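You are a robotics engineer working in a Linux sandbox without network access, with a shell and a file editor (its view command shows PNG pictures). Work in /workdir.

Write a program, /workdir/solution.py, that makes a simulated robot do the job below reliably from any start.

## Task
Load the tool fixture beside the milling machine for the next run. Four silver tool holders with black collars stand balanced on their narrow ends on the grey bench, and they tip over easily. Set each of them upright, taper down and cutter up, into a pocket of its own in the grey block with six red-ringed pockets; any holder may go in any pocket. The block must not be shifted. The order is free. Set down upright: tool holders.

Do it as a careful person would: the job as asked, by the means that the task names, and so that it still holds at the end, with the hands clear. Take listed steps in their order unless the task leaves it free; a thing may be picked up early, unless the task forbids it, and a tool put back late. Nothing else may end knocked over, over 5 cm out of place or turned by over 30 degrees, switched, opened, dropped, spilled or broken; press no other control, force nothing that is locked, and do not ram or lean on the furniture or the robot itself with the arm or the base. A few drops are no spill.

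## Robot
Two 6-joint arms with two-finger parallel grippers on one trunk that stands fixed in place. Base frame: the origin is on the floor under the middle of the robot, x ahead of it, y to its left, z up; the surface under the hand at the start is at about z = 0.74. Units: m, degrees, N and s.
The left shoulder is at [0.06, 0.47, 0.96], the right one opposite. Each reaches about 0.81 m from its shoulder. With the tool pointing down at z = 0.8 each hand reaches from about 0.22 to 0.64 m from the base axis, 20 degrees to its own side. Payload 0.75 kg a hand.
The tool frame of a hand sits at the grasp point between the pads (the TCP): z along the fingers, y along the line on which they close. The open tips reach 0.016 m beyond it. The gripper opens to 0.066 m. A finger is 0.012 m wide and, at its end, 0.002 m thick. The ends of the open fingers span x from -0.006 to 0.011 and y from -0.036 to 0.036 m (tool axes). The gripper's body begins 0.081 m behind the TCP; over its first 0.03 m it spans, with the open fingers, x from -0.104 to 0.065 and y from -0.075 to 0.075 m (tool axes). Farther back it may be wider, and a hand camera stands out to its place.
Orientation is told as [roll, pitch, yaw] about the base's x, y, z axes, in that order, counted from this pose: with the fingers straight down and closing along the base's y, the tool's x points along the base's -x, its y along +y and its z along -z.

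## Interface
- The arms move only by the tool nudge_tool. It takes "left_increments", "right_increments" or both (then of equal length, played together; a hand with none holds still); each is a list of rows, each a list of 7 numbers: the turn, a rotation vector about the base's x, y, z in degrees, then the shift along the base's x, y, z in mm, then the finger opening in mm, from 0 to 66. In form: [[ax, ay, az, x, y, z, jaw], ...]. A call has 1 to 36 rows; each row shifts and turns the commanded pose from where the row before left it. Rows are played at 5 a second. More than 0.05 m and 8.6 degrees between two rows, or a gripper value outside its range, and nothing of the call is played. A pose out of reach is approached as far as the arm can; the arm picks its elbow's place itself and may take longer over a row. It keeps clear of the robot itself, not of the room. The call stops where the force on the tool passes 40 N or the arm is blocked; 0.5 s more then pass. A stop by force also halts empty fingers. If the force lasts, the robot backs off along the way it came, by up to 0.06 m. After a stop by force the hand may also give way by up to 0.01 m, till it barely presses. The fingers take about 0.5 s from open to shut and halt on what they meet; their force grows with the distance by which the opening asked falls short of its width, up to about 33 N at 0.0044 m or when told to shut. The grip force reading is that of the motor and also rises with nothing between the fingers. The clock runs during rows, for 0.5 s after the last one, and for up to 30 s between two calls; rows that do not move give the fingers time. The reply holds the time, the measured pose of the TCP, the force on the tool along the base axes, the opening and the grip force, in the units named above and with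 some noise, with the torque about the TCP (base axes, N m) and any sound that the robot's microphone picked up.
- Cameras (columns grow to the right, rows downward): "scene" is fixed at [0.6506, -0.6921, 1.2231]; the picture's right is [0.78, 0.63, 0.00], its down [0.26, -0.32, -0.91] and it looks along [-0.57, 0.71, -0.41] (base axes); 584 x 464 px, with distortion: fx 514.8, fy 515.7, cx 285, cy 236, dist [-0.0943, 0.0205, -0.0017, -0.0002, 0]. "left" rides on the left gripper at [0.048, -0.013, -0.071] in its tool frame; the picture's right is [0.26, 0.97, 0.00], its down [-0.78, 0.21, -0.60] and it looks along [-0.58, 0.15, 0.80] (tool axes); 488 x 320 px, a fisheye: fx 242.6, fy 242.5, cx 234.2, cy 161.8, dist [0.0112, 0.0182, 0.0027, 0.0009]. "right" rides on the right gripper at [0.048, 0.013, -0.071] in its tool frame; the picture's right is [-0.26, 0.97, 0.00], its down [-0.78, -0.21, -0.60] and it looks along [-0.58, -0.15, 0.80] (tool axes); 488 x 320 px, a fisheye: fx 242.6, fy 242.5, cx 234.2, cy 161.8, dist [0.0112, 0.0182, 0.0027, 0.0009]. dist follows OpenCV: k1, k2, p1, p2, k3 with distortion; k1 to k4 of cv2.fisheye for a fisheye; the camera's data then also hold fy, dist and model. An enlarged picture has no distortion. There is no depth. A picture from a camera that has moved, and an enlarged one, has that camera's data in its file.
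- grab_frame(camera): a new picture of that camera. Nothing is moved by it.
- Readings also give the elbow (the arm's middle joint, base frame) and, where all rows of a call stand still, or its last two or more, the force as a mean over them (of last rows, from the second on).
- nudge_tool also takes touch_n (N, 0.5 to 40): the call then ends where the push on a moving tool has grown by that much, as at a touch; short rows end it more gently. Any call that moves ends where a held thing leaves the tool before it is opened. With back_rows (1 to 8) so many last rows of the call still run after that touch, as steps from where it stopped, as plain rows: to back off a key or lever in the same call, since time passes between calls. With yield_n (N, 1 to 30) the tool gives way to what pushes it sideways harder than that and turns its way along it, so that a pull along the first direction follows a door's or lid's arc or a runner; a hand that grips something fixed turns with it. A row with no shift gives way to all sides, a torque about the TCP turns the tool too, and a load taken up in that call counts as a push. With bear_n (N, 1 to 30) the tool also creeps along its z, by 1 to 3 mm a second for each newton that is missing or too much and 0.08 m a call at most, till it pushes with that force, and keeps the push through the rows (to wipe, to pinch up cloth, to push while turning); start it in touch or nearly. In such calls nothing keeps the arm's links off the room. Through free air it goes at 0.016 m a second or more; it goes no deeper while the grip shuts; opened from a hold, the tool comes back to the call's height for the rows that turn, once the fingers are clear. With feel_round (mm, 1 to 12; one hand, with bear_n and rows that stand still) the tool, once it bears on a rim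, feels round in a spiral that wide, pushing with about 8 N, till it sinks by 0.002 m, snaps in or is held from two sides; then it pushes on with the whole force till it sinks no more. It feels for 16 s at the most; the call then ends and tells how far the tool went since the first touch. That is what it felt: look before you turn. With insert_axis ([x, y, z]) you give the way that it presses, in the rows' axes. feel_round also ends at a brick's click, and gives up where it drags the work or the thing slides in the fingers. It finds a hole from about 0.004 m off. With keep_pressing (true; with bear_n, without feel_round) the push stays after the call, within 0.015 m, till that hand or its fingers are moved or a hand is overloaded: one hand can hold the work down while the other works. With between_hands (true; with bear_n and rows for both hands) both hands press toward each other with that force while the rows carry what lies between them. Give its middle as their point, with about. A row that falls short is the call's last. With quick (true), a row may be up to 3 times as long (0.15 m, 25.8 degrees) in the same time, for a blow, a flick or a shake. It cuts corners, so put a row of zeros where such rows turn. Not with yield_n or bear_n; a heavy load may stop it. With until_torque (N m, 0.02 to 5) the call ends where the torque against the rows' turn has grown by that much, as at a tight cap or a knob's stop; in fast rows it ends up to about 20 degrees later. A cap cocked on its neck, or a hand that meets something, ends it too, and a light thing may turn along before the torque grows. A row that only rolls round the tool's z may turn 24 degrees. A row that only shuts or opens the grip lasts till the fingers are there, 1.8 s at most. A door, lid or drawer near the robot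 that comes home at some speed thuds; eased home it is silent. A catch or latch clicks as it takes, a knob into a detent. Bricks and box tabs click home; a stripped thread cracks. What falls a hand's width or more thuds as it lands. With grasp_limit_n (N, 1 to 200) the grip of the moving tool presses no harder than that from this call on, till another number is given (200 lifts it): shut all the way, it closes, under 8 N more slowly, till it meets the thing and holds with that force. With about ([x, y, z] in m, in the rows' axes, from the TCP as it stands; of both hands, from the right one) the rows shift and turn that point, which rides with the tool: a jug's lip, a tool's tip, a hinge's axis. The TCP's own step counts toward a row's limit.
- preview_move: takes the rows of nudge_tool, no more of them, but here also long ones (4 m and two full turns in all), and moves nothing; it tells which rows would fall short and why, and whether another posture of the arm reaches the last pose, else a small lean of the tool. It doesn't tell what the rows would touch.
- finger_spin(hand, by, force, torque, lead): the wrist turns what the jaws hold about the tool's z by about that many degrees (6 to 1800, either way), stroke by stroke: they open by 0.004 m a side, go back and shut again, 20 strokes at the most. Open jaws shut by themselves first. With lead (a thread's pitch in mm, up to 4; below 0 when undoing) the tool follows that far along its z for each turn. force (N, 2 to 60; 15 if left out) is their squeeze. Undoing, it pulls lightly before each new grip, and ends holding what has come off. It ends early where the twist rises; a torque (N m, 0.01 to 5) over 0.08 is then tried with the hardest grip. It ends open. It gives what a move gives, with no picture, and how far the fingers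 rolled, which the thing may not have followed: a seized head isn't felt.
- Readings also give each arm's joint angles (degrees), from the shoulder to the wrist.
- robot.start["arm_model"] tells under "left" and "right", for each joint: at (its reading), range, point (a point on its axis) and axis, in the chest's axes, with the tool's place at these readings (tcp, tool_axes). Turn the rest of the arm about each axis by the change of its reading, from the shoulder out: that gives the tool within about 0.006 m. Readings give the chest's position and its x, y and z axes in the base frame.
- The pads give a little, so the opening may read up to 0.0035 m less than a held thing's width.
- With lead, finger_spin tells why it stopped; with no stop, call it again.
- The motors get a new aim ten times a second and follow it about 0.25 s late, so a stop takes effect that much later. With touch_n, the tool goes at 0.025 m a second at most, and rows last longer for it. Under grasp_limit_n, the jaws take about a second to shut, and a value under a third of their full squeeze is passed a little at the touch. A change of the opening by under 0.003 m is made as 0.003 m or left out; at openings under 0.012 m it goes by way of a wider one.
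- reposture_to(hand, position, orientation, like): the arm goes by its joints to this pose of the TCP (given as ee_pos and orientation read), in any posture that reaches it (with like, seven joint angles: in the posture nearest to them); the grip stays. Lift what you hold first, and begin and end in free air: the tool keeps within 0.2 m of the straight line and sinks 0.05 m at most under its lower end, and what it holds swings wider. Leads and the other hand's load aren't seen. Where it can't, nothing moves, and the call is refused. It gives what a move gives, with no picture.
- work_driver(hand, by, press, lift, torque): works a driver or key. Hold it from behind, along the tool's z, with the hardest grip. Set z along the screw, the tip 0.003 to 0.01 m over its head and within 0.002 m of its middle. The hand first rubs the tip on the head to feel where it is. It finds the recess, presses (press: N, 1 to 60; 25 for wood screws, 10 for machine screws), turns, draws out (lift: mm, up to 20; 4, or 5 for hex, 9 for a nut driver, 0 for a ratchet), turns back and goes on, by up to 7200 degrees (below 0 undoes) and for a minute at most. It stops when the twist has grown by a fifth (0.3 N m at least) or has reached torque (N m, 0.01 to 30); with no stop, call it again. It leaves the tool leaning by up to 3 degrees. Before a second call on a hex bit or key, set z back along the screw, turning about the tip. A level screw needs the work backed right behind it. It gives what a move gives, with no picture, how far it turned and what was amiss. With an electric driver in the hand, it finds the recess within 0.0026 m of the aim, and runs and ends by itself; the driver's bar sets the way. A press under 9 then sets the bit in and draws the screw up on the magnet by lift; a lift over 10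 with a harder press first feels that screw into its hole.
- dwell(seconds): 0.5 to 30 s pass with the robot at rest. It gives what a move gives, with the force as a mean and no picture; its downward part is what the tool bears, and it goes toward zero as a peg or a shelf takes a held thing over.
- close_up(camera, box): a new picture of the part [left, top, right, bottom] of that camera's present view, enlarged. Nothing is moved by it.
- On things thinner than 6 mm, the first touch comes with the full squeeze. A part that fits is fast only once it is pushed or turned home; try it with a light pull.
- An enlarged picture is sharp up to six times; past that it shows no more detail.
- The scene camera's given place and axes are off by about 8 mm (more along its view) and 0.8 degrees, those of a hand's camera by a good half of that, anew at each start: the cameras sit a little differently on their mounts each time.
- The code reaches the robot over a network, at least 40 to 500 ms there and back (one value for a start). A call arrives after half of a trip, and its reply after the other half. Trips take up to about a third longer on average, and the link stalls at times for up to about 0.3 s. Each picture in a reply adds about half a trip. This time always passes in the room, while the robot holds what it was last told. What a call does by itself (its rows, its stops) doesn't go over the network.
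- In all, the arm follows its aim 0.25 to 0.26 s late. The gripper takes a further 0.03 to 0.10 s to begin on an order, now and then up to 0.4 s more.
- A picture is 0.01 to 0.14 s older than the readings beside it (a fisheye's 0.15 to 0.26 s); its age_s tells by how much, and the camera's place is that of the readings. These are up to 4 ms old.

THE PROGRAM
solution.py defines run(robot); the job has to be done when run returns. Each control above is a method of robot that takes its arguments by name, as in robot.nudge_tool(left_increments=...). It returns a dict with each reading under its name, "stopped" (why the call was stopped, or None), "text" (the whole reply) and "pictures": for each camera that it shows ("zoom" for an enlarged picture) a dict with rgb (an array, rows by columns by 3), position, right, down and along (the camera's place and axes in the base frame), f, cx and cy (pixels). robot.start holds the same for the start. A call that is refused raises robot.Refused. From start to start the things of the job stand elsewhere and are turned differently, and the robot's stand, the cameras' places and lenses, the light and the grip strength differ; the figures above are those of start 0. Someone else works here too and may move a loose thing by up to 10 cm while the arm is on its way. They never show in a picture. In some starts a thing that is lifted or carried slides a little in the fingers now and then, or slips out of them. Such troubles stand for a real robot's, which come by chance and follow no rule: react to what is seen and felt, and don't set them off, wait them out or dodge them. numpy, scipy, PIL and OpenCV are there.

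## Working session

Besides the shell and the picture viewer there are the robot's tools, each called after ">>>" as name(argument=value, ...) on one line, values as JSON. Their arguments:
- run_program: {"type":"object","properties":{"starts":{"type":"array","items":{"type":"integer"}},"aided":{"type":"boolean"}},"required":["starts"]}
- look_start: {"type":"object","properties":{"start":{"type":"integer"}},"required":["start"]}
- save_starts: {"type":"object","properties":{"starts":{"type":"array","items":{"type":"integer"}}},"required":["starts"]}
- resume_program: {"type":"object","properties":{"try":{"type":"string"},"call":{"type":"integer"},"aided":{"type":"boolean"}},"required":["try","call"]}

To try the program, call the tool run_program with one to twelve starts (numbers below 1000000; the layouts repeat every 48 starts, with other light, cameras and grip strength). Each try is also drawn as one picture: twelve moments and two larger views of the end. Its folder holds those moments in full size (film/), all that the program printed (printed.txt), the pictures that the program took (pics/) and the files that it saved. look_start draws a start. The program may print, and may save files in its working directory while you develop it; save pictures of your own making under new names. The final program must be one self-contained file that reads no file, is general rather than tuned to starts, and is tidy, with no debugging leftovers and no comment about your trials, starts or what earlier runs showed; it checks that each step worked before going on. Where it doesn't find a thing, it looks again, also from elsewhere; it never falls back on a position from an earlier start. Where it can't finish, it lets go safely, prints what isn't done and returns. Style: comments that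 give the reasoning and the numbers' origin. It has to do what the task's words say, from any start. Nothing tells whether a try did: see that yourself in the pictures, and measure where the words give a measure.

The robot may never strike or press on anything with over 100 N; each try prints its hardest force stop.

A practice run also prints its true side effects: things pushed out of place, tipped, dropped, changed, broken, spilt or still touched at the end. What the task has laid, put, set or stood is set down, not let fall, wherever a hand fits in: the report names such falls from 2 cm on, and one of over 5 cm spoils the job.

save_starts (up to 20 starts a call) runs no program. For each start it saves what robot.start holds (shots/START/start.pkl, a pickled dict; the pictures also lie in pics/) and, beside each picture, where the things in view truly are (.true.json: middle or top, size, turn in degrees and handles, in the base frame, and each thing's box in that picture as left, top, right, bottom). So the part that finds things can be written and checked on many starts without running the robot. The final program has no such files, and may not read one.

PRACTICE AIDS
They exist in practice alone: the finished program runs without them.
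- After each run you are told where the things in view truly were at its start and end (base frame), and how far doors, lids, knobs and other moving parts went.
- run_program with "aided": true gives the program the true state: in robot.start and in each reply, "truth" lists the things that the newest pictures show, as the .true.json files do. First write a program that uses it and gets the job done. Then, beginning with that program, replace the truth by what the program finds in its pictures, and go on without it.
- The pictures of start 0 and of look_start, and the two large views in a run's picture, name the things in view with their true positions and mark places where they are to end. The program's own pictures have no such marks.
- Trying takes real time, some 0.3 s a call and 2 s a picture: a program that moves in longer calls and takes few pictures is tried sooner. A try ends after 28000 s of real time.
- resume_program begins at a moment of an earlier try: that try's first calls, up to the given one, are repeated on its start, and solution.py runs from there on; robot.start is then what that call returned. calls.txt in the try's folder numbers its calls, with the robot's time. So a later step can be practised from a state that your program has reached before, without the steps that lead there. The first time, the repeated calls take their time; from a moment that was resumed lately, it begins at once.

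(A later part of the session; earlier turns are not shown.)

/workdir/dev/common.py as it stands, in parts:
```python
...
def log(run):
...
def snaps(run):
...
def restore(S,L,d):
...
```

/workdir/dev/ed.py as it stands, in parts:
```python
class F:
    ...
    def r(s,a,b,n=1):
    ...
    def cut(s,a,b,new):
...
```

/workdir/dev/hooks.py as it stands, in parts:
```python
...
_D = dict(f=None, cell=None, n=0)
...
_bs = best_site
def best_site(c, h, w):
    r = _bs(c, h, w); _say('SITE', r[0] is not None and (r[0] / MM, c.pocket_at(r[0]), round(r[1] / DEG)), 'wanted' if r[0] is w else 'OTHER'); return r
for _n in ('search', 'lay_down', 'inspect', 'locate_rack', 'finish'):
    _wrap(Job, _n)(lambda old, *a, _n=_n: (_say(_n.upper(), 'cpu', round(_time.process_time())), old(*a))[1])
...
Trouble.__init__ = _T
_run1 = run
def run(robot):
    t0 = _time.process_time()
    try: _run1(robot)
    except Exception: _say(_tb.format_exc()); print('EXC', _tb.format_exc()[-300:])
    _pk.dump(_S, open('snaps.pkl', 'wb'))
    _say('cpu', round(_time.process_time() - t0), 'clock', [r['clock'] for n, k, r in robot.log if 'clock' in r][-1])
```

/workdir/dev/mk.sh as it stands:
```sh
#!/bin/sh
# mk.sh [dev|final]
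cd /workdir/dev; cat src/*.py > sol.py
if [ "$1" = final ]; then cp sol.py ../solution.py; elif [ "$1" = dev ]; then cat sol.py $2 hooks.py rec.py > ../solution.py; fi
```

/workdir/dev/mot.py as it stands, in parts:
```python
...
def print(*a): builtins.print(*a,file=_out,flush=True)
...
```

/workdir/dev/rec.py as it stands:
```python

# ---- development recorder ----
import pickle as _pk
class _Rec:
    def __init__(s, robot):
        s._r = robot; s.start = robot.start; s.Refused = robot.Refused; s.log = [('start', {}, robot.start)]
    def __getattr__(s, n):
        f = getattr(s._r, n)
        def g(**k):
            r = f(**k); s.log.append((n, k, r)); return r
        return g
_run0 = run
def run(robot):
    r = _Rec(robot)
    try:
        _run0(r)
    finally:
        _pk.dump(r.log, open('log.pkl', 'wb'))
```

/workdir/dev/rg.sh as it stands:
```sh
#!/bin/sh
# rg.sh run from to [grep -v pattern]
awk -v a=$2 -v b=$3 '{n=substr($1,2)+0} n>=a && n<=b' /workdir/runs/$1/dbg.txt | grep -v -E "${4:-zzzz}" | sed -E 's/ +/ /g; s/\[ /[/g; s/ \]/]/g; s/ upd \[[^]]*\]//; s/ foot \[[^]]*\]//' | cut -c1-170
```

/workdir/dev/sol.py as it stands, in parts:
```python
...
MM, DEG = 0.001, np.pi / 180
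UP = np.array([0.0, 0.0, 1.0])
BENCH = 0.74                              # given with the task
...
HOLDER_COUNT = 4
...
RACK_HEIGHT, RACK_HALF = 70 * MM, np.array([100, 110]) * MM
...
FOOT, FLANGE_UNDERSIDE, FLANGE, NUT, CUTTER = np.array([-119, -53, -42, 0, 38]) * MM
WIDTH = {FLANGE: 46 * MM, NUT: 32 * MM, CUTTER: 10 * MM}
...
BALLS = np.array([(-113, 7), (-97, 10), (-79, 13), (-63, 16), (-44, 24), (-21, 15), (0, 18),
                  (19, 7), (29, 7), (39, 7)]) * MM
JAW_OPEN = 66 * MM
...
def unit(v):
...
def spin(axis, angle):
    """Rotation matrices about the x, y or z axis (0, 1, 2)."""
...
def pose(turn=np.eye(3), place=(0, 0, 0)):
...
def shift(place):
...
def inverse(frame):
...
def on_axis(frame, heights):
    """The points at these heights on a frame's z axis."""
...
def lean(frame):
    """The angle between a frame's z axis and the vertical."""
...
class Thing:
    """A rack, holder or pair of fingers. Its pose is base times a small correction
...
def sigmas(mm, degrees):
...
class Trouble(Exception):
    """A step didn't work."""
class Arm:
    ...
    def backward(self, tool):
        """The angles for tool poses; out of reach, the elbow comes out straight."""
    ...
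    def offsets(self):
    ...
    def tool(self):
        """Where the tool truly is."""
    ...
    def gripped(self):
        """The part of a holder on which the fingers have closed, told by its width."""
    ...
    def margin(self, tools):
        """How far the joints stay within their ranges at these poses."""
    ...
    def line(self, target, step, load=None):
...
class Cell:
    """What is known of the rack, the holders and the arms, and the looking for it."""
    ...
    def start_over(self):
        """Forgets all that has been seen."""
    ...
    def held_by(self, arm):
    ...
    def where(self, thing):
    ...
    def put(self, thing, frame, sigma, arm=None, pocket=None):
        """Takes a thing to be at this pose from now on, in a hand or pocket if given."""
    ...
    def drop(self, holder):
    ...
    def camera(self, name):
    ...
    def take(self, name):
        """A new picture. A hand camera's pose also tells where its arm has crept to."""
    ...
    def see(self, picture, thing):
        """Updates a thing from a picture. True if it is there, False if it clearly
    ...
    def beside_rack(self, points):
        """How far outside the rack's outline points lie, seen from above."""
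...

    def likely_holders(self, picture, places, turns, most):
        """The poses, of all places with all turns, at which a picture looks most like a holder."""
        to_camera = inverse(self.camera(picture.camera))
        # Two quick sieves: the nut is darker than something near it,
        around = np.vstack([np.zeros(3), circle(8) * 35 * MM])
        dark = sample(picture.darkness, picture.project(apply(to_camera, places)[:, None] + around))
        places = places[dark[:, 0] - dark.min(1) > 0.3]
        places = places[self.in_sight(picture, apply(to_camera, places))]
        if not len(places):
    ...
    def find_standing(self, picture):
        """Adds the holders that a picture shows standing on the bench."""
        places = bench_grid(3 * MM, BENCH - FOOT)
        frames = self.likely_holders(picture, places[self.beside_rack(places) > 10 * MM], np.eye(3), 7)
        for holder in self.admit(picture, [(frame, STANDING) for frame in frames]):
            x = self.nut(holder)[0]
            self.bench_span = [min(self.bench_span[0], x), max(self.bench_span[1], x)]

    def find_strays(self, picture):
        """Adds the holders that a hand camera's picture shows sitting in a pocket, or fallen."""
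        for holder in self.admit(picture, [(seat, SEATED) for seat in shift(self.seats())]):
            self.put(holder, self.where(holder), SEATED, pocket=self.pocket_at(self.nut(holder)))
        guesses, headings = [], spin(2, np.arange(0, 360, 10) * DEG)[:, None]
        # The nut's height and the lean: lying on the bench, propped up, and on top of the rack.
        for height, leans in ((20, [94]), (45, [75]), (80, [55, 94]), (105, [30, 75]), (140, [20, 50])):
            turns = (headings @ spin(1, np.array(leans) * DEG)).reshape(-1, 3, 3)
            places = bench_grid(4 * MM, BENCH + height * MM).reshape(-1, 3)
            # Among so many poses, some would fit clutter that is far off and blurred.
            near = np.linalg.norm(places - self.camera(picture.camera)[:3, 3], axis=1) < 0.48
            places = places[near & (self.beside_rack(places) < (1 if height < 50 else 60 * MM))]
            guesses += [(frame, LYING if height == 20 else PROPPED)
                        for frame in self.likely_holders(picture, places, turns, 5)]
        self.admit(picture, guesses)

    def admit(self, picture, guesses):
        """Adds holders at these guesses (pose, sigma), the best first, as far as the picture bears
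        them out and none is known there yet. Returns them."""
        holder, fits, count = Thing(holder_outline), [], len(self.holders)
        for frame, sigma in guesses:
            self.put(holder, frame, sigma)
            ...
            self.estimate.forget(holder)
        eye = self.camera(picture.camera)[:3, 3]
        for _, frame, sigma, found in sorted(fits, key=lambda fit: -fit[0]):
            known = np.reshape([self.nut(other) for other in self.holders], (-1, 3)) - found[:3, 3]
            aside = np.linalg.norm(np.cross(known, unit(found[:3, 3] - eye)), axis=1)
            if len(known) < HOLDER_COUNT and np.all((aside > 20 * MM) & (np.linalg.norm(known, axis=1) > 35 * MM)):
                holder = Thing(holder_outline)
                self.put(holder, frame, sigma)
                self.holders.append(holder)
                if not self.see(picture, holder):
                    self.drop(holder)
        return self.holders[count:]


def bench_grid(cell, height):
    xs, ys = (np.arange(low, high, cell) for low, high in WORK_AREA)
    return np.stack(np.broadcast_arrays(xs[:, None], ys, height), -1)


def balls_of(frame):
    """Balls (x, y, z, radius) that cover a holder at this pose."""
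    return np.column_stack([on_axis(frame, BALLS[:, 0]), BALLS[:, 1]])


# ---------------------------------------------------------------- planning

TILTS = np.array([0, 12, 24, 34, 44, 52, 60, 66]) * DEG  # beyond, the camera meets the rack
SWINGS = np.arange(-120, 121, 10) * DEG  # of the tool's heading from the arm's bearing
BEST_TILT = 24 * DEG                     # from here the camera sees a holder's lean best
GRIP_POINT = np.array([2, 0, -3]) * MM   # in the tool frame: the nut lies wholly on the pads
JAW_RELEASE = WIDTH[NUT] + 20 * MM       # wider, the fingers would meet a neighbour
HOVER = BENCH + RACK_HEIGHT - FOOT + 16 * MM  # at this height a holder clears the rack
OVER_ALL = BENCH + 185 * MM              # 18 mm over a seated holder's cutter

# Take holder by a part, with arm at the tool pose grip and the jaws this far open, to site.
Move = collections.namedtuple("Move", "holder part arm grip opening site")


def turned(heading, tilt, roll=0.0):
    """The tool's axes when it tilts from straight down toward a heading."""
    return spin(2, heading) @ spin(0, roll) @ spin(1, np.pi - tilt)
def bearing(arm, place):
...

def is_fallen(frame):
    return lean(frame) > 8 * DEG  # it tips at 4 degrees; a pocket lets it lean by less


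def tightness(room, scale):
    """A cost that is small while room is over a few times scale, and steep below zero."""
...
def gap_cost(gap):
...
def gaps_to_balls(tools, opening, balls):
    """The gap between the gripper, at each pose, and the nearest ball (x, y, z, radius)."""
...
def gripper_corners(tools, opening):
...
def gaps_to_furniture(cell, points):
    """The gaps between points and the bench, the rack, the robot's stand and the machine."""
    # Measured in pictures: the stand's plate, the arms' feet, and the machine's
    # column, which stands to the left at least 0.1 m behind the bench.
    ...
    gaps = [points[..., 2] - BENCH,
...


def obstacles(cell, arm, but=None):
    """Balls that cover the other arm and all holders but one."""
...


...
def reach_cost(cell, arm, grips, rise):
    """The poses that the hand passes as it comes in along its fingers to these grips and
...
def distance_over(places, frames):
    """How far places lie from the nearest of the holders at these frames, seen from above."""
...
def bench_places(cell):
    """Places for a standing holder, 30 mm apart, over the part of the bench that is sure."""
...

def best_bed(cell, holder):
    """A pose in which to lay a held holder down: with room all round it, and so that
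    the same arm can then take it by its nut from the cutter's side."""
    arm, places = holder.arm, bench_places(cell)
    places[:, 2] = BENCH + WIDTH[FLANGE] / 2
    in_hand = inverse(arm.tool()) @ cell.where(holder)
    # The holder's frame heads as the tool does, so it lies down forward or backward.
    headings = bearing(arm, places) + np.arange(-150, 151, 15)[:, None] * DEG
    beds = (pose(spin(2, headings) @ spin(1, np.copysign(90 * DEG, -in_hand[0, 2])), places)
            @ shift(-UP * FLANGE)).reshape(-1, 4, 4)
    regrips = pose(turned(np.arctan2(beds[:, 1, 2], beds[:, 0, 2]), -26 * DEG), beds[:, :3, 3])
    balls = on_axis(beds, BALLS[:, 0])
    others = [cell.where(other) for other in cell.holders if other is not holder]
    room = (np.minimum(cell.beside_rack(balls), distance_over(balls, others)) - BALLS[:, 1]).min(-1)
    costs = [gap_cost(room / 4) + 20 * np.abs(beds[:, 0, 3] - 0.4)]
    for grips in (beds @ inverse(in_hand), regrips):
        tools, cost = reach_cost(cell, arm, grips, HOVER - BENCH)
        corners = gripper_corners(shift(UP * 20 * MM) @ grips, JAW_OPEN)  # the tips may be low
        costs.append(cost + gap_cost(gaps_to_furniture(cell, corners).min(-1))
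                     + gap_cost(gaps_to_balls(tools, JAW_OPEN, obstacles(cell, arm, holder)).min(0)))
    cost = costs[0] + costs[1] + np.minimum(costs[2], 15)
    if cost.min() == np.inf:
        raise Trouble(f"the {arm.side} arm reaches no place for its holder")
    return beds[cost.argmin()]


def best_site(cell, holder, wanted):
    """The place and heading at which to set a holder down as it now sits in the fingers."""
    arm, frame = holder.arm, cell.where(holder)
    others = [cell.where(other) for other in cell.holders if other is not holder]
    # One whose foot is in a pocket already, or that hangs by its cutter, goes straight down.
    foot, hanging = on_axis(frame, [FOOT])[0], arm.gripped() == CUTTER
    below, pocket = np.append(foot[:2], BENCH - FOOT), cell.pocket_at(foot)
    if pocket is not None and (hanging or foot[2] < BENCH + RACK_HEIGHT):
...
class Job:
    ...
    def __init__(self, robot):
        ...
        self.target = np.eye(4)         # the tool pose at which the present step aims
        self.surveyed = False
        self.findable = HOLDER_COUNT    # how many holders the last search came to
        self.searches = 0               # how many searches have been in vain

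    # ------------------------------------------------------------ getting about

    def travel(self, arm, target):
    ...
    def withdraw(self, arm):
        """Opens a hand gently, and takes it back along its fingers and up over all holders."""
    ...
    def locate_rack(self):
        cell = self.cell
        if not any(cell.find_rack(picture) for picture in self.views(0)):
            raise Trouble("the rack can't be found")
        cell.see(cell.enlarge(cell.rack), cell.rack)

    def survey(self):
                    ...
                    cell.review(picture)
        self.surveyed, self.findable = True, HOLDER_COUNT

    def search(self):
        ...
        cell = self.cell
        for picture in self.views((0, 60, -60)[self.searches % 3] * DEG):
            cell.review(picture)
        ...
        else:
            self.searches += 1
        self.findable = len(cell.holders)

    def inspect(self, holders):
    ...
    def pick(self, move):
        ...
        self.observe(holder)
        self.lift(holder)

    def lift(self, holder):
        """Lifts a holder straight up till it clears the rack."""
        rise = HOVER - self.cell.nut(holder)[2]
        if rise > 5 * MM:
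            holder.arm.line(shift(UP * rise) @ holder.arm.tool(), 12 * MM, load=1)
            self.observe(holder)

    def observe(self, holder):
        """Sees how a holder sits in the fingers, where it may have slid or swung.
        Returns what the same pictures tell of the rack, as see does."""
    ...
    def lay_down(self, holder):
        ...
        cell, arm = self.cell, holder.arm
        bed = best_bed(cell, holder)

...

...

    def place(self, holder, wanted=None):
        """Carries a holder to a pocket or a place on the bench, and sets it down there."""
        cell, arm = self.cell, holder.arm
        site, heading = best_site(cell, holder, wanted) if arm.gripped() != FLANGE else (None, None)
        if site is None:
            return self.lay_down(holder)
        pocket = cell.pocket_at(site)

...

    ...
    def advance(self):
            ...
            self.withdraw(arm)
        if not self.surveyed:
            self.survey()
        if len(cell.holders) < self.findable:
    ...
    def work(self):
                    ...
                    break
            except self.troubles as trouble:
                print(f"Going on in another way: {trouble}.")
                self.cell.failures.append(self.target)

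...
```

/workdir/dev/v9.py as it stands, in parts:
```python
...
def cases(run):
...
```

```bash
cd /workdir/dev; export OMP_NUM_THREADS=1 OPENBLAS_NUM_THREADS=1; cat ed.py | head -20; cat > e.py <<'E'
from ed import *
F('d').r('''    def margin(self, tools):
        """How far the joints stay within their ranges at these poses."""
        angles = self.backward(tools) - self.offsets()
        return np.minimum(angles - self.LOWEST, self.HIGHEST - angles).min(-1)
''','''    def margin(self, tools, loaded=False):
        """How far (as an angle) the arm stays within its limits at these poses."""
        angles = self.backward(tools) - self.offsets()
        margins = [np.minimum(angles - self.LOWEST, self.HIGHEST - angles).min(-1)]
        if loaded or self.load:
            # Measured with a holder in hand: the shoulder stalls once the middle of the hand
            # is 0.6 m out, and friction reads as 40 N if the elbow bends under 35 degrees.
            lever = tools[..., :2, 3] - tools[..., :2, 2] * self.lengths[2] / 2 - self.shoulder[:2]
            margins += [6 * (0.588 - np.linalg.norm(lever, axis=-1)), angles[..., 2] - 36 * DEG]
        return np.min(margins, axis=0)
''')
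F('f').r('''    margin, elbow = arm.margin(tools).min(0), arm.backward(tools)[..., 2].min(0)
''','''    margin = np.minimum(arm.margin(tools[:3], loaded=True).min(0), arm.margin(tools[3:]).min(0))
    elbow = arm.backward(tools)[..., 2].min(0)
''')
E
python3 e.py; ./mk.sh; python3 p1.py
```

```text
class F:
    def __init__(s,n):
        import glob; s.p=glob.glob(f'/workdir/dev/src/{n}*.py')[0] if len(n)==1 else n; s.s=open(s.p).read()
    def r(s,a,b,n=1):
        assert s.s.count(a)>=1,('missing',a); assert n==0 or s.s.count(a)==n,('count',s.s.count(a),a); s.s=s.s.replace(a,b); open(s.p,'w').write(s.s); return s
    def cut(s,a,b,new):
        i=s.s.index(a); j=s.s.index(b,i) if b else len(s.s); s.s=s.s[:i]+new+s.s[j:]; open(s.p,'w').write(s.s); return s
0 4 r34 p4|r12 p0|l34 p5|l34 p2 4.2
1 4 r12 p1|r34 p2|r34 p5|l34 p3 3.9
2 4 r12 p3|r24 p0|l44 p5|l34 p2 3.8
3 4 r34 p4|r12 p0|l34 p2|l52 p5 4.0
4 4 r24 p0|r34 p2|l60 p4|l44 p5 3.9
5 4 r12 p3|l44 p1|l34 p5|l24 p2 4.2
6 4 r52 p2|r34 p5|l44 p0|r12 p3 4.1
7 4 r44 p3|r12 p2|r34 p0|l44 p5 4.1
8 5 l44 p5|r12 p3|r12 p0|l44 p2|l44 p5 4.1
9 4 r24 p3|r44 p4|r12 p2|r44 p0 3.8
10 4 r44 p5|r12 p3|l34 p0|l52 p2 3.9
11 4 l34 p1|r12 p5|l24 p0|l12 p3 4.1
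12 5 r12 p3|r12 p5|r34 p0|l24 pNone|r24 p2 4.2
13 5 r12 p3|r34 p0|l44 p2|r24 p5|l52 p2 3.8
14 4 l44 p0|r34 p1|r12 p5|l34 p3 4.0
15 4 l60 p0|l44 p3|r12 p4|r60 p2 4.2
16 4 r12 p4|r34 p1|l34 p2|r44 p3 4.0
17 4 r12 p3|r44 p0|l60 p5|l44 p2 3.7
18 4 r12 p3|r34 p0|l24 p5|l34 p2 4.0
19 5 r12 p3|r34 p5|r24 p0|l24 pNone|r24 p2 4.0
20 5 r24 p3|r34 p4|l12 pNone|r12 p2|r24 p0 3.9
21 4 r12 p3|r34 p0|l34 p5|l34 p2 4.3
22 4 r24 p3|r24 p0|l34 p5|l34 p2 3.2
23 5 r44 p2|l52 p0|r12 p5|l60 p0|r12 p3 4.0
24 5 r34 p2|r34 p0|r12 p3|l24 pNone|r24 p5 4.0
25 4 r12 p4|r52 p3|r34 p0|l52 p2 3.7
26 4 r34 p5|r12 p3|l44 p0|l44 p2 3.9
27 4 r52 p1|l52 p4|r12 p5|l44 p3 4.0
28 5 r24 p1|l60 p3|r24 p2|r12 p5|l60 p3 4.2
29 6 r34 p0|l24 pNone|r24 p4|l24 pNone|r12 p5|r24 p2 4.3
30 4 r12 p2|r24 p5|l52 p0|l34 p3 4.0
31 4 r12 p3|r34 p0|l44 p5|l34 p2 4.0
32 5 r34 p2|l24 pNone|r24 p5|r52 p0|r12 p3 3.9
33 4 r12 p2|l34 p4|l24 p0|l24 p3 3.7
34 4 r44 p2|r12 p3|l52 p0|r66 p5 3.8
35 4 r34 p5|l44 p1|l34 p0|r12 p3 3.8
```

```bash
cd /workdir/dev; export OMP_NUM_THREADS=1 OPENBLAS_NUM_THREADS=1; cat p2.py; ./rg.sh 013_start2 178 194; cat > t4.py <<'E'
from common import *; import sol as S; from sol import *
np.set_printoptions(precision=2,suppress=True,linewidth=200)
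L=log('013_start2'); d=[d for d in snaps('013_start2') if d['call']<=192][-1]
cell,p,t=restore(S,L,d); holder=cell.held_by(cell.arms['right'])
arm, places = holder.arm, bench_places(cell)
places[:, 2] = BENCH + WIDTH[FLANGE] / 2
in_hand = inverse(arm.tool()) @ cell.where(holder); print(in_hand, cell.bench_span)
headings = bearing(arm, places) + np.arange(-150, 151, 15)[:, None] * DEG
beds = (pose(spin(2, headings) @ spin(1, np.copysign(90 * DEG, -in_hand[0, 2])), places) @ shift(-UP * FLANGE)).reshape(-1, 4, 4)
balls = on_axis(beds, BALLS[:, 0])
others = [cell.where(other) for other in cell.holders if other is not holder]
print([o[:3,3] for o in others], cell.where(cell.rack)[:3,3])
room = (np.minimum(cell.beside_rack(balls), distance_over(balls, others)) - BALLS[:, 1]).min(-1)
grips=beds @ inverse(in_hand)
tools, cost = reach_cost(cell, arm, grips, HOVER - BENCH)
corners = gripper_corners(shift(UP * 20 * MM) @ grips, JAW_OPEN)
C=[gap_cost(room/4),cost,gap_cost(gaps_to_furniture(cell, corners).min(-1)),gap_cost(gaps_to_balls(tools, JAW_OPEN, obstacles(cell, arm, holder)).min(0))]
print(len(beds),[np.isfinite(c).sum() for c in C],np.isfinite(C[0]+C[1]).sum(),np.isfinite(sum(C)).sum())
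E
python3 t4.py
```

```text
from common import *; import sol as S, sys, time
np.set_printoptions(precision=0,suppress=True)
for a in sys.argv[1:]:
    run,call=a.split(':'); L=log(run); d=[d for d in snaps(run) if d['call']<=int(call)][-1]; c,p,t=restore(S,L,d)
    for h in c.holders:
        if h.pocket is None and S.is_fallen(c.where(h)):
            for part in (S.NUT,S.FLANGE):
                t0=time.time(); cost,m=S.plan_righting(c,h,part)
                print(run,c.nut(h)*1000,c.where(h)[:3,2]*100,part,round(cost,1),m and (m.arm.side,np.array(S.attitude(m.arm,m.grip))/S.DEG,m.opening),round(time.time()-t0,1))
            if m:
                arm=m.arm; arm.angles=arm.backward(m.grip)-arm.offsets(); fr=c.where(h); c.hold(h,arm,fr[:3,3],fr[:3,2],S.SEATED); t0=time.time(); b=S.best_bed(c,h); print('  bed',b[:3,3]*1000,b[:3,2]*100,round(time.time()-t0,1)); c.put(h,b,S.SEATED); print('  then',S.plan_righting(c,h,S.NUT)[0])
[178] move l to [300. 440. 1100.] miss [0.3 -0.7 2.5] 0.3deg F [11.1 -2.4 2.2] w 66.0 el 93 t 413.6
[179] move r to [183.3 -615.5 970.7] miss [0.3 0.4 -0.1] 0.4deg F [8.2 -10.4 2.1] w 66.0 el 120 t 419.0
[180] see r rack True 182/0.83/0.99 sur 0.9 err [-5.3 -0.3 0.6] tilt 0/0.1 z 0.74
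[180] see r h0 True 185/0.77/0.74 sur 1.3 err [-4.5 -0.5 0.8] tilt 0/0.1 z 0.744
[180] see r h1 True 185/0.81/0.71 sur 0.7 err [-5.7 -0.4 1.1] tilt 0/0.3 z 0.744
[180] see r h2 True 189/0.68/0.66 sur 1.0 err [-7.5 1.2 -0.2] tilt 90/87.4 z 0.733
[180] see r h3 True 193/0.64/0.45 sur 0.3 err [-5.3 -0.7 0.9] tilt 90/89.8 z 0.74
[181] move r to [263.4 -532.1 809.9] miss [2.3 0.1 -1.9] 0.6deg F [-11.8 1.8 4.9] w 66.0 el 115 t 427.3
[182] see r h2 True 148/0.76/0.88 sur 2.2 err [-7.2 0.8 0.3] tilt 90/89.1 z 0.733
[183] move r to [244.6 -528.3 780.3] miss [2.1 -1.3 1.] 0.5deg F [5.6 -0.9 6.6] w 66.0 el 119 t 430.1
[184] see r h2 True 148/0.87/0.91 sur 1.7 err [-7.2 0.6 0.1] tilt 90/89.6 z 0.733
[185] move r to [230.9 -525.8 759.] miss [1.6 -0.2 -0.1] 0.4deg F [6.3 -1.4 5.7] w 66.0 el 122 t 432.8
[186] see r h2 True 135/0.92/0.92 sur 1.3 err [-7.2 0.5 0.1] tilt 90/89.9 z 0.733
[187] move r to [230.9 -525.8 758.8] miss [0.4 -0.6 -0.6] 0.1deg F [4.4 -2.1 3.] w 66.0 el 122 t 434.5
[188] grip r 0 -> 42.8 N 28.6
[190] see r h2 True 136/0.94/0.93 sur 0.6 err [-7.3 0.6 0.3] tilt 90/90.4 z 0.733 nut [36.1 0.6 19.7] ax [55.1 1.2]
[190] see sz h2 None 0/0.00/0.00 sur 0.0 err [-7.3 0.6 0.3] tilt 90/90.4 z 0.733 nut [36.1 0.6 19.7] ax [55.1 1.2]
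[191] move r to [228.6 -525.7 940.8] miss [-1.3 1.2 -1.2] 0.4deg F [-0.4 0.4 -14.5] w 42.8 el 115 t 442.6
[192] see r h2 None 136/0.28/0.51 sur 1.1 err [-11. 1. 3.9] tilt 128/90.2 z 0.865 nut [36.1 0.6 19.7] ax [55.1 1.2]
[192] see r h2 True 123/0.70/0.89 sur 6.5 err [-11.3 1. -2.6] tilt 128/130.3 z 0.865 nut [11.3 0.7 40.2] ax [15. 1.3]
[192] LAY_DOWN cpu 127
[192] TROUBLE the right arm reaches no place for its holder
[193] grip r 0 -> 42.8 N 27.5
[194] see r h2 True 123/0.67/0.89 sur 0.2 err [-10.7 0.5 -1.7] tilt 129/130.5 z 0.866 nut [11.1 0.7 40.3] ax [15. 1.4]
[194] LAY_DOWN cpu 128
[194] TROUBLE the right arm reaches no place for its holder
[[ 0.97 -0.01  0.26  0.01]
 [ 0.01  1.    0.02  0.  ]
 [-0.26 -0.02  0.97  0.04]
 [ 0.    0.    0.    1.  ]] [np.float64(0.22051670751565522), np.float64(0.4502392866218693)]
[array([ 0.34, -0.06,  0.86]), array([ 0.41, -0.2 ,  0.86]), array([0.24, 0.02, 0.76])] [ 0.37 -0.13  0.81]
3969 [np.int64(1822), np.int64(1516), np.int64(0), np.int64(1959)] 651 0
```

```bash
cd /workdir/dev; cat v9.py; grep -H ADMIT ../runs/013*/dbg.txt | awk -F'[][]' '$2>25' | sed -E 's/.*runs.013_//; s/.dbg.txt//; s/\.[0-9]?( |\])/\1/g; s/ +/ /g; s/ADMIT //' | tr '\n' ';'
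```

```text
from common import *; import sol as S, sys, time, glob
np.set_printoptions(precision=0,suppress=True)
def cases(run):
    L=log(run); done=set()
    for d in snaps(run):
        if d['cam']=='scene' or d['call'] in done or not d['things'][2] or d['call']<20: continue
        done.add(d['call']); c,p,t=restore(S,L,d); eye=c.camera(p.camera)[:3,3]
        if any(h.arm for h in c.holders) or eye[2]<1.0: continue
        T=[x for x in L[d['call']][2]['truth'] if x['name']=='tool holder']
        for h in list(c.holders):
            if S.is_fallen(c.where(h)): c.drop(h)
        if len(c.holders)<4: yield d,c,p,eye,T
if __name__=='__main__':
  for run in sys.argv[1:]:
    out=[]
    for d,c,p,eye,T in cases(run):
        n=len(c.holders); t0=time.time(); c.find_strays(p); new=c.holders[n:]; s=''
        for h in new:
            f=c.match(p,h)[0]; e=min([np.linalg.norm(S.on_axis(c.where(h),[-0.038])[0]-x['centre']) for x in T],default=1)
            s+=f"{'+' if e<0.03 else 'PHANTOM'}{f.share:.2f}/{f.contrast:.2f}/{e*1000:.0f} "
        for x in T:
            r=np.linalg.norm(eye-x['centre'])
            if x['tilt']>8 and r<0.48 and not any(np.linalg.norm(S.on_axis(c.where(h),[-0.038])[0]-x['centre'])<0.03 for h in new): s+='MISS '
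        if s: out.append(f"[{d['call']}]{s}")
    print(run,''.join(out),round(time.time()-t0,1))
start0:[46] [287 293 763] lean 90;start10:[45] [408 220 764] lean 89;start10:[72] [469 38 760] lean 90;start10:[93] [431 277 760] lean 90;start10:[93] [470 38 759] lean 91;start10:[160] [403 25 897] lean 44;start10:[168] [242 407 763] lean 89;start10:[297] [ 566 -625 859] lean 0;start10:[318] [244 179 858] lean 0;start10:[403] [478 -68 781] lean 97;start2:[56] [ 188 -517 764] lean 87;start2:[114] [240 24 762] lean 90;start3:[45] [438 -35 760] lean 90;start3:[133] [243 -2 868] lean 60;start3:[263] [ 244 -125 759] lean 97;start5:[46] [ 474 -312 762] lean 90;start5:[105] [240 22 760] lean 90;start7:[49] [525 292 760] lean 90;start7:[49] [557 139 759] lean 90;start7:[110] [ 390 -522 756] lean 98;
```

```bash
cd /workdir/dev; cat pic.py; ./rg.sh 013_start10 160 160; ./rg.sh 013_start10 297 297;  ./rg.sh 013_start3 133 133; python3 pic.py 013_start10:160,297,403 013_start3:133,263
```

```text
from common import *; import sys
ims=[]
for a in sys.argv[1:]:
    run,calls=a.split(':'); L=log(run)
    for c in calls.split(','):
        c=int(c)
        while not L[c][2].get('pictures'): c-=1
        p=list(L[c][2]['pictures'].values())[-1]; im=(255*(np.array(p['rgb'])/255.)**0.75).astype(np.uint8); k=min(488/im.shape[1],330/im.shape[0]); im=cv2.resize(im,None,fx=k,fy=k); cv2.putText(im,f'{run[4:]}:{c}',(3,14),0,0.5,(255,255,0)); ims.append(im)
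montage(ims,3,'a.png')
[160] see l rack True 58/0.91/1.00 sur 1.1 err [-0.1 -5.2 0.] tilt 0/0.0 z 0.74
[160] see l h2 True 107/0.72/0.43 sur 2.3 err [173.1 -173.9 49.6] tilt 0/44.1 z 0.74
[160] ADMIT [403.5 25.2 897.9] lean 44
[297] see l rack True 141/0.90/1.00 sur 1.4 err [-1.3 -5.5 0.2] tilt 0/0.1 z 0.74
[297] see l h0 True 185/0.76/0.75 sur 0.3 err [-1.3 -5.2 -0.5] tilt 0/0.2 z 0.744
[297] see l h1 True 187/0.89/0.81 sur 1.1 err [1.3 -4.6 1.] tilt 0/0.0 z 0.74
[297] see l h3 True 189/0.64/0.54 sur 0.7 err [170.3 -485.4 -3.9] tilt 0/0.0 z 0.744
[297] ADMIT [566.3 -625.4 859.1] lean 0
[133] see l h1 True 137/0.82/0.77 sur 3.3 err [-7. 4.8 0.5] tilt 0/0.1 z 0.74
[133] see l h3 True 148/0.60/0.54 sur 2.8 err [-103.2 110.9 24.7] tilt 0/60.0 z 0.744
[133] ADMIT [243.1 -2. 868.6] lean 60
[133] PICK h3 left swing/tilt/roll [146. -26. 0.] open 52 at [243.1 -2. 868.6] lean 60
```

View /workdir/dev/a.png

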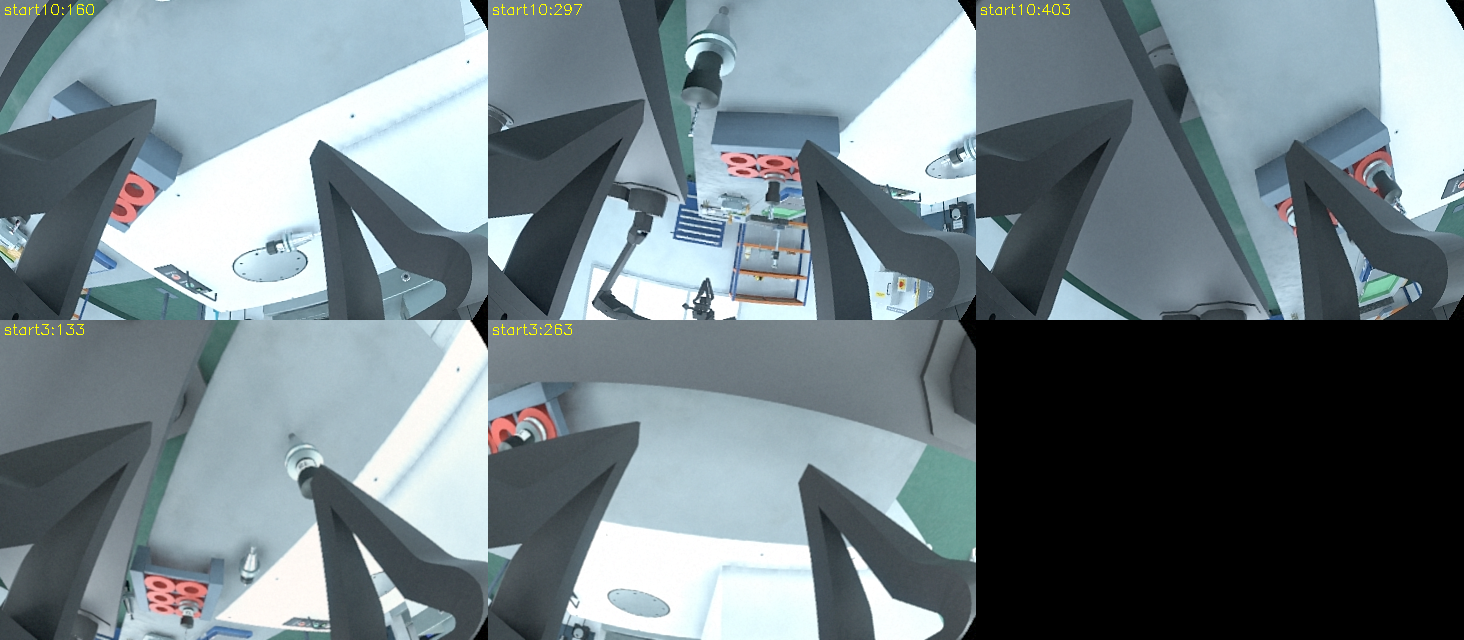

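```bash
cd /workdir/dev; export OMP_NUM_THREADS=1 OPENBLAS_NUM_THREADS=1; cat > e.py <<'E'
from ed import *
e=F('e')
e.r('''        places = bench_grid(3 * MM, BENCH - FOOT)
        frames = self.likely_holders(picture, places[self.beside_rack(places) > 10 * MM], np.eye(3), 7)
''','''        places = self.places_near(picture, 3 * MM, BENCH - FOOT, 0.6)
        frames = self.likely_holders(picture, places[self.beside_rack(places) > 10 * MM], np.eye(3), 7)
''')
e.r('''            places = bench_grid(4 * MM, BENCH + height * MM).reshape(-1, 3)
            # Among so many poses, some would fit clutter that is far off and blurred.
            near = np.linalg.norm(places - self.camera(picture.camera)[:3, 3], axis=1) < 0.48
            places = places[near & (self.beside_rack(places) < (1 if height < 50 else 60 * MM))]
''','''            places = self.places_near(picture, 4 * MM, BENCH + height * MM, 0.48)
            places = places[(height < 50) | (self.beside_rack(places) < 60 * MM)]
''')
e.r('''    def likely_holders(self''','''    def places_near(self, picture, cell, height, most):
        """A grid of places. A hand camera sees far ones so blurred that clutter would fit."""
        places = bench_grid(cell, height).reshape(-1, 3)
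        away = np.linalg.norm(places - self.camera(picture.camera)[:3, 3], axis=1)
        return places[(away < most) | (picture.camera not in self.arms)]

    def likely_holders(self''')
e.cut('''        eye = self.camera(picture.camera)[:3, 3]
        for _, frame, sigma, found''','''def bench_grid''','''        for _, frame, sigma, found in sorted(fits, key=lambda fit: -fit[0]):
            if len(self.holders) < HOLDER_COUNT and self.is_credible(picture, found):
                holder = Thing(holder_outline)
                self.put(holder, frame, sigma)
                self.holders.append(holder)
                if not self.see(picture, holder):
                    self.drop(holder)
        return self.holders[count:]

    def is_credible(self, picture, frame):
        """Whether a further holder can rest at this pose, and isn't a known one misread."""
        balls, eye = balls_of(frame), self.camera(picture.camera)[:3, 3]
        known = np.reshape([balls_of(self.where(holder)) for holder in self.holders], (-1, 4))
        aside = np.linalg.norm(np.cross(known[:, :3] - eye, unit(frame[:3, 3] - eye)), axis=1)
        apart = np.linalg.norm(balls[:, None, :3] - known[:, :3], axis=-1) - known[:, 3]
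        to_bench = balls[:, 2] - balls[:, 3] - BENCH
        to_prop = np.minimum(self.gaps_to_props(balls[:, :3]), apart.min(1, initial=1)) - balls[:, 3]
        # It lies on its flange, or else rests on something on both sides of its middle of
        # weight. One picture tells its place to about 12 mm.
        gaps = np.minimum(to_bench, to_prop)
        borne = BALLS[gaps < 12 * MM, 0] - FLANGE
        rests = not is_fallen(frame) or (np.any(borne < 10 * MM) and np.any(borne > -10 * MM))
        return rests and gaps.min() > -12 * MM and np.all(aside > np.maximum(known[:, 3], 12 * MM))

    def gaps_to_props(self, points):
        """The gaps between points and the rack, or the plate of the robot's stand as measured."""
        gaps = np.maximum(points[..., 0] - 0.175, points[..., 2] - 0.835)
        if self.rack:
            over = points[..., 2] - BENCH - RACK_HEIGHT
            gaps = np.minimum(gaps, np.maximum(self.beside_rack(points), over))
        return gaps


def is_fallen(frame):
    return lean(frame) > 8 * DEG  # it tips at 4 degrees; a pocket lets it lean by less


''')
f=F('f')
f.r('''def is_fallen(frame):
    return lean(frame) > 8 * DEG  # it tips at 4 degrees; a pocket lets it lean by less


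''','')
f.cut('''    # Measured in pictures: the stand's plate''','''def obstacles''','''    # Measured in pictures: the arms' feet are 0.2 m wide, and the machine's
    # column stands to the left, at least 0.1 m behind the bench.
    column = max([cell.bench_span[1] + 0.1] + [
        on_axis(cell.where(holder), [FLANGE])[0, 0] + 35 * MM for holder in cell.holders])
    gaps = [points[..., 2] - BENCH, cell.gaps_to_props(points),
            np.maximum(column - points[..., 0], 0.17 - points[..., 1])]
    for arm in cell.arms.values():
        gaps.append(np.linalg.norm(points[..., :2] - arm.shoulder[:2], axis=-1) - 0.1)
    return np.min(gaps, axis=0)


''')
f.cut('def best_bed','def best_site','''def best_bed(cell, holder):
    """A pose in which to lay a held holder down, and the tool's pose for it: with room all
    round, and so that the same arm can then take it by its nut from the cutter's side."""
    arm, places = holder.arm, bench_places(cell)
    places[:, 2] = BENCH + WIDTH[FLANGE] / 2
    # It swivels between the pads as it meets the bench, so the tool can stay fairly steep.
    in_hand = inverse(arm.tool()) @ cell.where(holder)
    angle = np.arctan2(in_hand[0, 2], in_hand[2, 2])
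    swivel = np.copysign(np.clip(abs(angle), 50 * DEG, 130 * DEG), angle) - angle
    in_hand = pose(spin(1, swivel), GRIP_POINT) @ shift(-GRIP_POINT) @ in_hand
    # The holder's frame heads as the tool does, so it lies down forward or backward.
    headings = bearing(arm, places) + np.arange(-150, 151, 15)[:, None] * DEG
    beds = (pose(spin(2, headings) @ spin(1, np.copysign(90 * DEG, -angle)), places)
            @ shift(-UP * FLANGE)).reshape(-1, 4, 4)
    releases = beds @ inverse(in_hand)
    regrips = pose(turned(np.arctan2(beds[:, 1, 2], beds[:, 0, 2]), -26 * DEG), beds[:, :3, 3])
    balls = on_axis(beds, BALLS[:, 0])
    others = [cell.where(other) for other in cell.holders if other is not holder]
    room = (np.minimum(cell.beside_rack(balls), distance_over(balls, others)) - BALLS[:, 1]).min(-1)
    costs = [gap_cost(room / 4) + 20 * np.abs(beds[:, 0, 3] - 0.4)]
    for grips in (releases, regrips):
        tools, cost = reach_cost(cell, arm, grips, HOVER - BENCH)
        corners = gripper_corners(shift(UP * 20 * MM) @ grips, JAW_OPEN)  # the tips may be low
        costs.append(cost + gap_cost(gaps_to_furniture(cell, corners).min(-1))
                     + gap_cost(gaps_to_balls(tools, JAW_OPEN, obstacles(cell, arm, holder)).min(0)))
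    cost = costs[0] + costs[1] + np.minimum(costs[2], 15)
    if cost.min() == np.inf:
        raise Trouble(f"the {arm.side} arm reaches no place for its holder")
    return beds[cost.argmin()], releases[cost.argmin()]


''')
g=F('g')
g.cut('''        bed = best_bed(cell, holder)''','''    def place(self''','''        self.lift(holder)
        bed, self.target = best_bed(cell, holder)
        self.travel(arm, shift(UP * 0.15) @ self.target)
        self.observe(holder)
        arm.line(shift(UP * 30 * MM) @ self.target, 12 * MM)
        arm.line(self.target, 5 * MM)
        arm.line(self.target, 4 * MM, load=0)
        cell.put(holder, bed, sigmas(8, (6, 6, 0)))  # it may roll a little
        self.withdraw(arm)

''')
E
python3 e.py; ./mk.sh; (python3 v9.py 013_start10 013_start2 013_start5 > o1.txt &  python3 v9.py 013_start3 013_start0 013_start7 012_start8 > o2.txt; wait); cat o1.txt o2.txt | cut -c1-900
```

```text
013_start10 [45]+0.82/0.85/3 [72]+0.84/0.83/8 +0.76/0.82/5 [74]+0.88/0.86/5 MISS [93]+0.82/0.90/6 +0.84/0.83/8 [95]+0.83/0.89/5 MISS [158]MISS [160]MISS [162]MISS [164]MISS [166]MISS [168]MISS [184]MISS [397]MISS  4.6
013_start2 [46]MISS [48]MISS [50]MISS [52]MISS [54]MISS [56]MISS [114]+0.88/0.89/6 [180]MISS  4.4
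013_start5 [46]+0.79/0.84/8 [48]+0.82/0.90/7 [105]+0.81/0.73/4 [141]+0.73/0.72/5 [179]+0.79/0.57/4 [208]+0.83/0.90/6  2.6
013_start3 [45]+0.77/0.79/6 [86]MISS [110]MISS [112]MISS [114]MISS [116]MISS [118]+0.85/0.62/9 MISS [120]MISS MISS [123]+0.85/0.88/6 [125]MISS [127]+0.79/0.82/6 [129]+0.73/0.74/7 [135]MISS MISS [141]MISS MISS [143]+0.87/0.60/10 MISS [145]MISS [147]MISS [149]MISS [151]MISS [154]MISS [156]+0.85/0.86/5 [158]MISS [160]+0.80/0.82/8 [204]+0.81/0.90/8 MISS [242]MISS [246]MISS [248]MISS [250]MISS [252]MISS [254]MISS [256]MISS [266]MISS  5.2
013_start0 [46]+0.82/0.82/2 [48]+0.83/0.90/2 [110]MISS [112]MISS [114]MISS [116]MISS  0.5
013_start7 [49]+0.82/0.86/5 +0.76/0.82/5 [110]+0.73/0.85/3 [112]+0.77/0.86/1 [147]+0.67/0.80/3 MISS [176]+0.87/0.86/1 MISS [283]+0.90/0.86/3  2.9
012_start8 [46]+0.75/0.67/5 [48]+0.77/0.82/4 [79]+0.64/0.60/5 [91]+0.79/0.80/3 [93]+0.80/0.86/3 [109]+0.82/0.68/1 [183]+0.62/0.76/3  5.0
```

```bash
cd /workdir/dev; export OMP_NUM_THREADS=1 OPENBLAS_NUM_THREADS=1; cat > t5.py <<'E'
from v9 import *
old=S.Cell.is_credible
def f(s,p,fr):
    r=old(s,p,fr); b=S.balls_of(fr); print('  cred',r,fr[:3,3]*1e3,fr[:3,2]*100,(s.gaps_to_props(b[:,:3])-b[:,3])*1e3,(b[:,2]-b[:,3]-.74)*1e3); return r
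S.Cell.is_credible=f
for a in sys.argv[1:]:
    run,calls=a.split(':')
    for d,c,p,eye,T in cases(run):
        if str(d['call']) in calls.split(','): print(run,d['call'],[(x['centre'],x['tilt']) for x in T if x['tilt']>8]); c.find_strays(p)
E
python3 t5.py 013_start10:168,184 013_start2:56,180
```

```text
013_start10 168 [([0.766, 0.083, 0.763], 90), ([0.212, 0.385, 0.763], 90)]
  cred False [243. 408. 763.] [72. 69.  2.] [-21. -12.  -2.   6.  12.  38.  50.  74.  82.  89.] [14. 11.  9.  6. -2.  8.  5. 17. 17. 17.]
  cred False [243. 407. 760.] [72. 69.  0.] [-21. -12.  -2.   6.  12.  38.  50.  74.  81.  89.] [12. 10.  7.  4. -4.  5.  2. 13. 13. 13.]
013_start10 184 [([0.766, 0.083, 0.763], 90), ([0.212, 0.385, 0.763], 90)]
  cred False [242. 408. 760.] [72. 69.  1.] [-22. -14.  -4.   5.  11.  36.  49.  73.  81.  88.] [12.  9.  6.  3. -5.  5.  2. 13. 13. 14.]
  cred False [242. 408. 761.] [72. 69.  3.] [-22. -13.  -3.   5.  11.  37.  49.  74.  81.  88.] [10.  8.  5.  3. -4.  5.  3. 15. 15. 15.]
  cred False [241. 408. 760.] [72. 70.  0.] [-22. -13.  -4.   5.  11.  36.  48.  73.  80.  87.] [13. 10.  7.  4. -4.  5.  2. 13. 13. 13.]
  cred False [242. 408. 762.] [73. 69.  4.] [-22. -13.  -3.   5.  11.  37.  49.  74.  81.  88.] [10.  8.  6.  3. -4.  6.  4. 15. 16. 16.]
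013_start2 56 [([0.233, -0.526, 0.763], 90)]
  cred False [ 188. -516.  761.] [-98.  19.   6.] [117.  98.  78.  59.  32.  19.  -5. -12. -22. -32.] [ 8.  6.  4.  2. -5.  5.  3. 15. 16. 17.]
  cred False [ 189. -518.  767.] [-98.  20.   3.] [117.  99.  78.  59.  33.  19.  -4. -12. -22. -32.] [17. 15. 12.  9.  2. 11.  9. 20. 21. 21.]
013_start2 180 [([0.233, -0.526, 0.763], 90), ([0.277, 0.048, 0.763], 90)]
  cred False [ 410. -200.  864.] [ -0.  -0. 100.] [-48. -50. -38. -25. -14.  18.  36.  66.  76.  86.] [  4.  17.  32.  45.  56.  88. 106. 136. 146. 156.]
  cred False [340. -60. 864.] [ -0.  -0. 100.] [-47. -50. -38. -25. -14.  18.  36.  66.  76.  86.] [  4.  17.  32.  45.  56.  88. 106. 136. 146. 156.]
  cred False [ 188. -518.  765.] [-98.  20.   2.] [117.  99.  78.  59.  33.  19.  -5. -12. -22. -32.] [16. 13. 11.  8.  0. 10.  7. 18. 18. 19.]
  cred False [ 189. -517.  762.] [-98.  21.  -1.] [118.  99.  79.  60.  34.  20.  -4. -11. -21. -31.] [16. 13. 10.  6. -2.  7.  4. 14. 14. 14.]
  cred False [ 189. -517.  763.] [-98.  20.  -0.] [118.  99.  78.  60.  33.  20.  -4. -12. -21. -31.] [16. 13. 10.  7. -1.  8.  5. 16. 16. 16.]
```

```bash
cd /workdir/dev; export OMP_NUM_THREADS=1 OPENBLAS_NUM_THREADS=1; cat > e.py <<'E'
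from ed import *
e=F('e')
e.cut('''        to_bench = balls[:, 2] - balls[:, 3] - BENCH''','''    def gaps_to_props''','''        gaps = np.min([balls[:, 2] - BENCH, self.gaps_to_props(balls[:, :3]), apart.min(1, initial=1)], 0)
        # Its thin ends can get under things. It lies on its flange, the middle of its weight,
        # or rests on both sides of that; one picture tells its place to about 12 mm.
        borne = BALLS[gaps < BALLS[:, 1] + 12 * MM, 0] - FLANGE
        rests = not is_fallen(frame) or (np.any(borne < 10 * MM) and np.any(borne > -10 * MM))
        return (rests and gaps[BALLS[:, 1] > 17 * MM].min() > 0
                and np.all(aside > np.maximum(known[:, 3], 12 * MM)))

''')
f=F('f')
f.r('def best_site(cell, holder, wanted):','def best_site(cell, holder, wanted, urgent):')
f.r('''    # One whose foot is in a pocket already, or that hangs by its cutter, goes straight down.
    foot, hanging = on_axis(frame, [FOOT])[0], arm.gripped() == CUTTER
''','''    # It goes straight down if its foot is in a pocket already, or if the matter is urgent.
    foot = on_axis(frame, [FOOT])[0]
''').r('hanging','urgent',0)
g=F('g')
g.r('''        self.surveyed = False
        self.findable = HOLDER_COUNT    # how many holders the last search came to
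        self.searches = 0               # how many searches have been in vain
''','''        self.surveyed = False
        self.findable = HOLDER_COUNT    # how many holders the last search came to
        self.rounds = 0                 # how often the moves have run out too early
        self.setbacks = 0               # how many steps in a row have failed
''')
g.r('''        cell = self.cell
        for arm in cell.arms.values():
            cell.see(cell.take(arm.side), arm.fingers)
''','''        cell, self.surveyed = self.cell, False
        cell.start_over()
        for arm in cell.arms.values():
            cell.see(cell.take(arm.side), arm.fingers)
''')
g.r('self.surveyed, self.findable = True, HOLDER_COUNT','self.surveyed, self.findable, self.setbacks = True, HOLDER_COUNT, 0')
g.r('self.searches % 3','self.rounds % 3').r('''        else:
            self.searches += 1
''','')
g.r('''        site, heading = best_site(cell, holder, wanted) if arm.gripped() != FLANGE else (None, None)
        if site is None:
''','''        site, heading = best_site(cell, holder, wanted, arm.gripped() == CUTTER or self.setbacks > 3)
        if site is None or arm.gripped() == FLANGE:
''')
g.r('''        if not self.surveyed:
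''','''        if not self.surveyed or self.setbacks > 4:  # so many suggest a wrong picture of things
''')
g.r('''        self.findable = HOLDER_COUNT
        return len(cell.holders) < HOLDER_COUNT and self.searches < 3
''','''        # What can't be taken may have been misjudged: it is sought anew, like what is missing.
        for holder in [holder for holder in cell.holders if holder.pocket is None]:
            cell.drop(holder)
        self.findable, self.rounds = HOLDER_COUNT, self.rounds + 1
        return len(cell.holders) < HOLDER_COUNT and self.rounds < 4
''')
g.r('''                    break
            except self.troubles as trouble:
''','''                    break
                self.setbacks = 0
            except self.troubles as trouble:
                self.setbacks += 1
''')
h=F('hooks.py')
h.r('''def best_site(c, h, w):
    r = _bs(c, h, w)''','''def best_site(c, h, w, u):
    r = _bs(c, h, w, u)''')
h.r('''_run1 = run
''','''_run1 = run
import builtins as _bi
def print(*a, **k):
    if 'file' in k: return _bi.print(*a, **k)
    _D['n'] += 1; s = ' '.join(map(str, a)).replace('Going on in another way: ', '')
    if _D['n'] < 7 or not str(a[0]).startswith('Going'): _bi.print(s if s.startswith('EXC') else s[:90], **k)
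''').r("'locate_rack', 'finish'","'locate_rack', 'finish', 'survey'")
E
python3 e.py; ./mk.sh dev;  python3 t5.py 013_start10:168 013_start2:56 | cut -c1-60
```

```text
013_start10 168 [([0.766, 0.083, 0.763], 90), ([0.212, 0.385
  cred True [243. 408. 763.] [72. 69.  2.] [-21. -12.  -2.  
  cred False [243. 407. 760.] [72. 69.  0.] [-21. -12.  -2. 
013_start2 56 [([0.233, -0.526, 0.763], 90)]
  cred True [ 188. -516.  761.] [-98.  19.   6.] [117.  98. 
```

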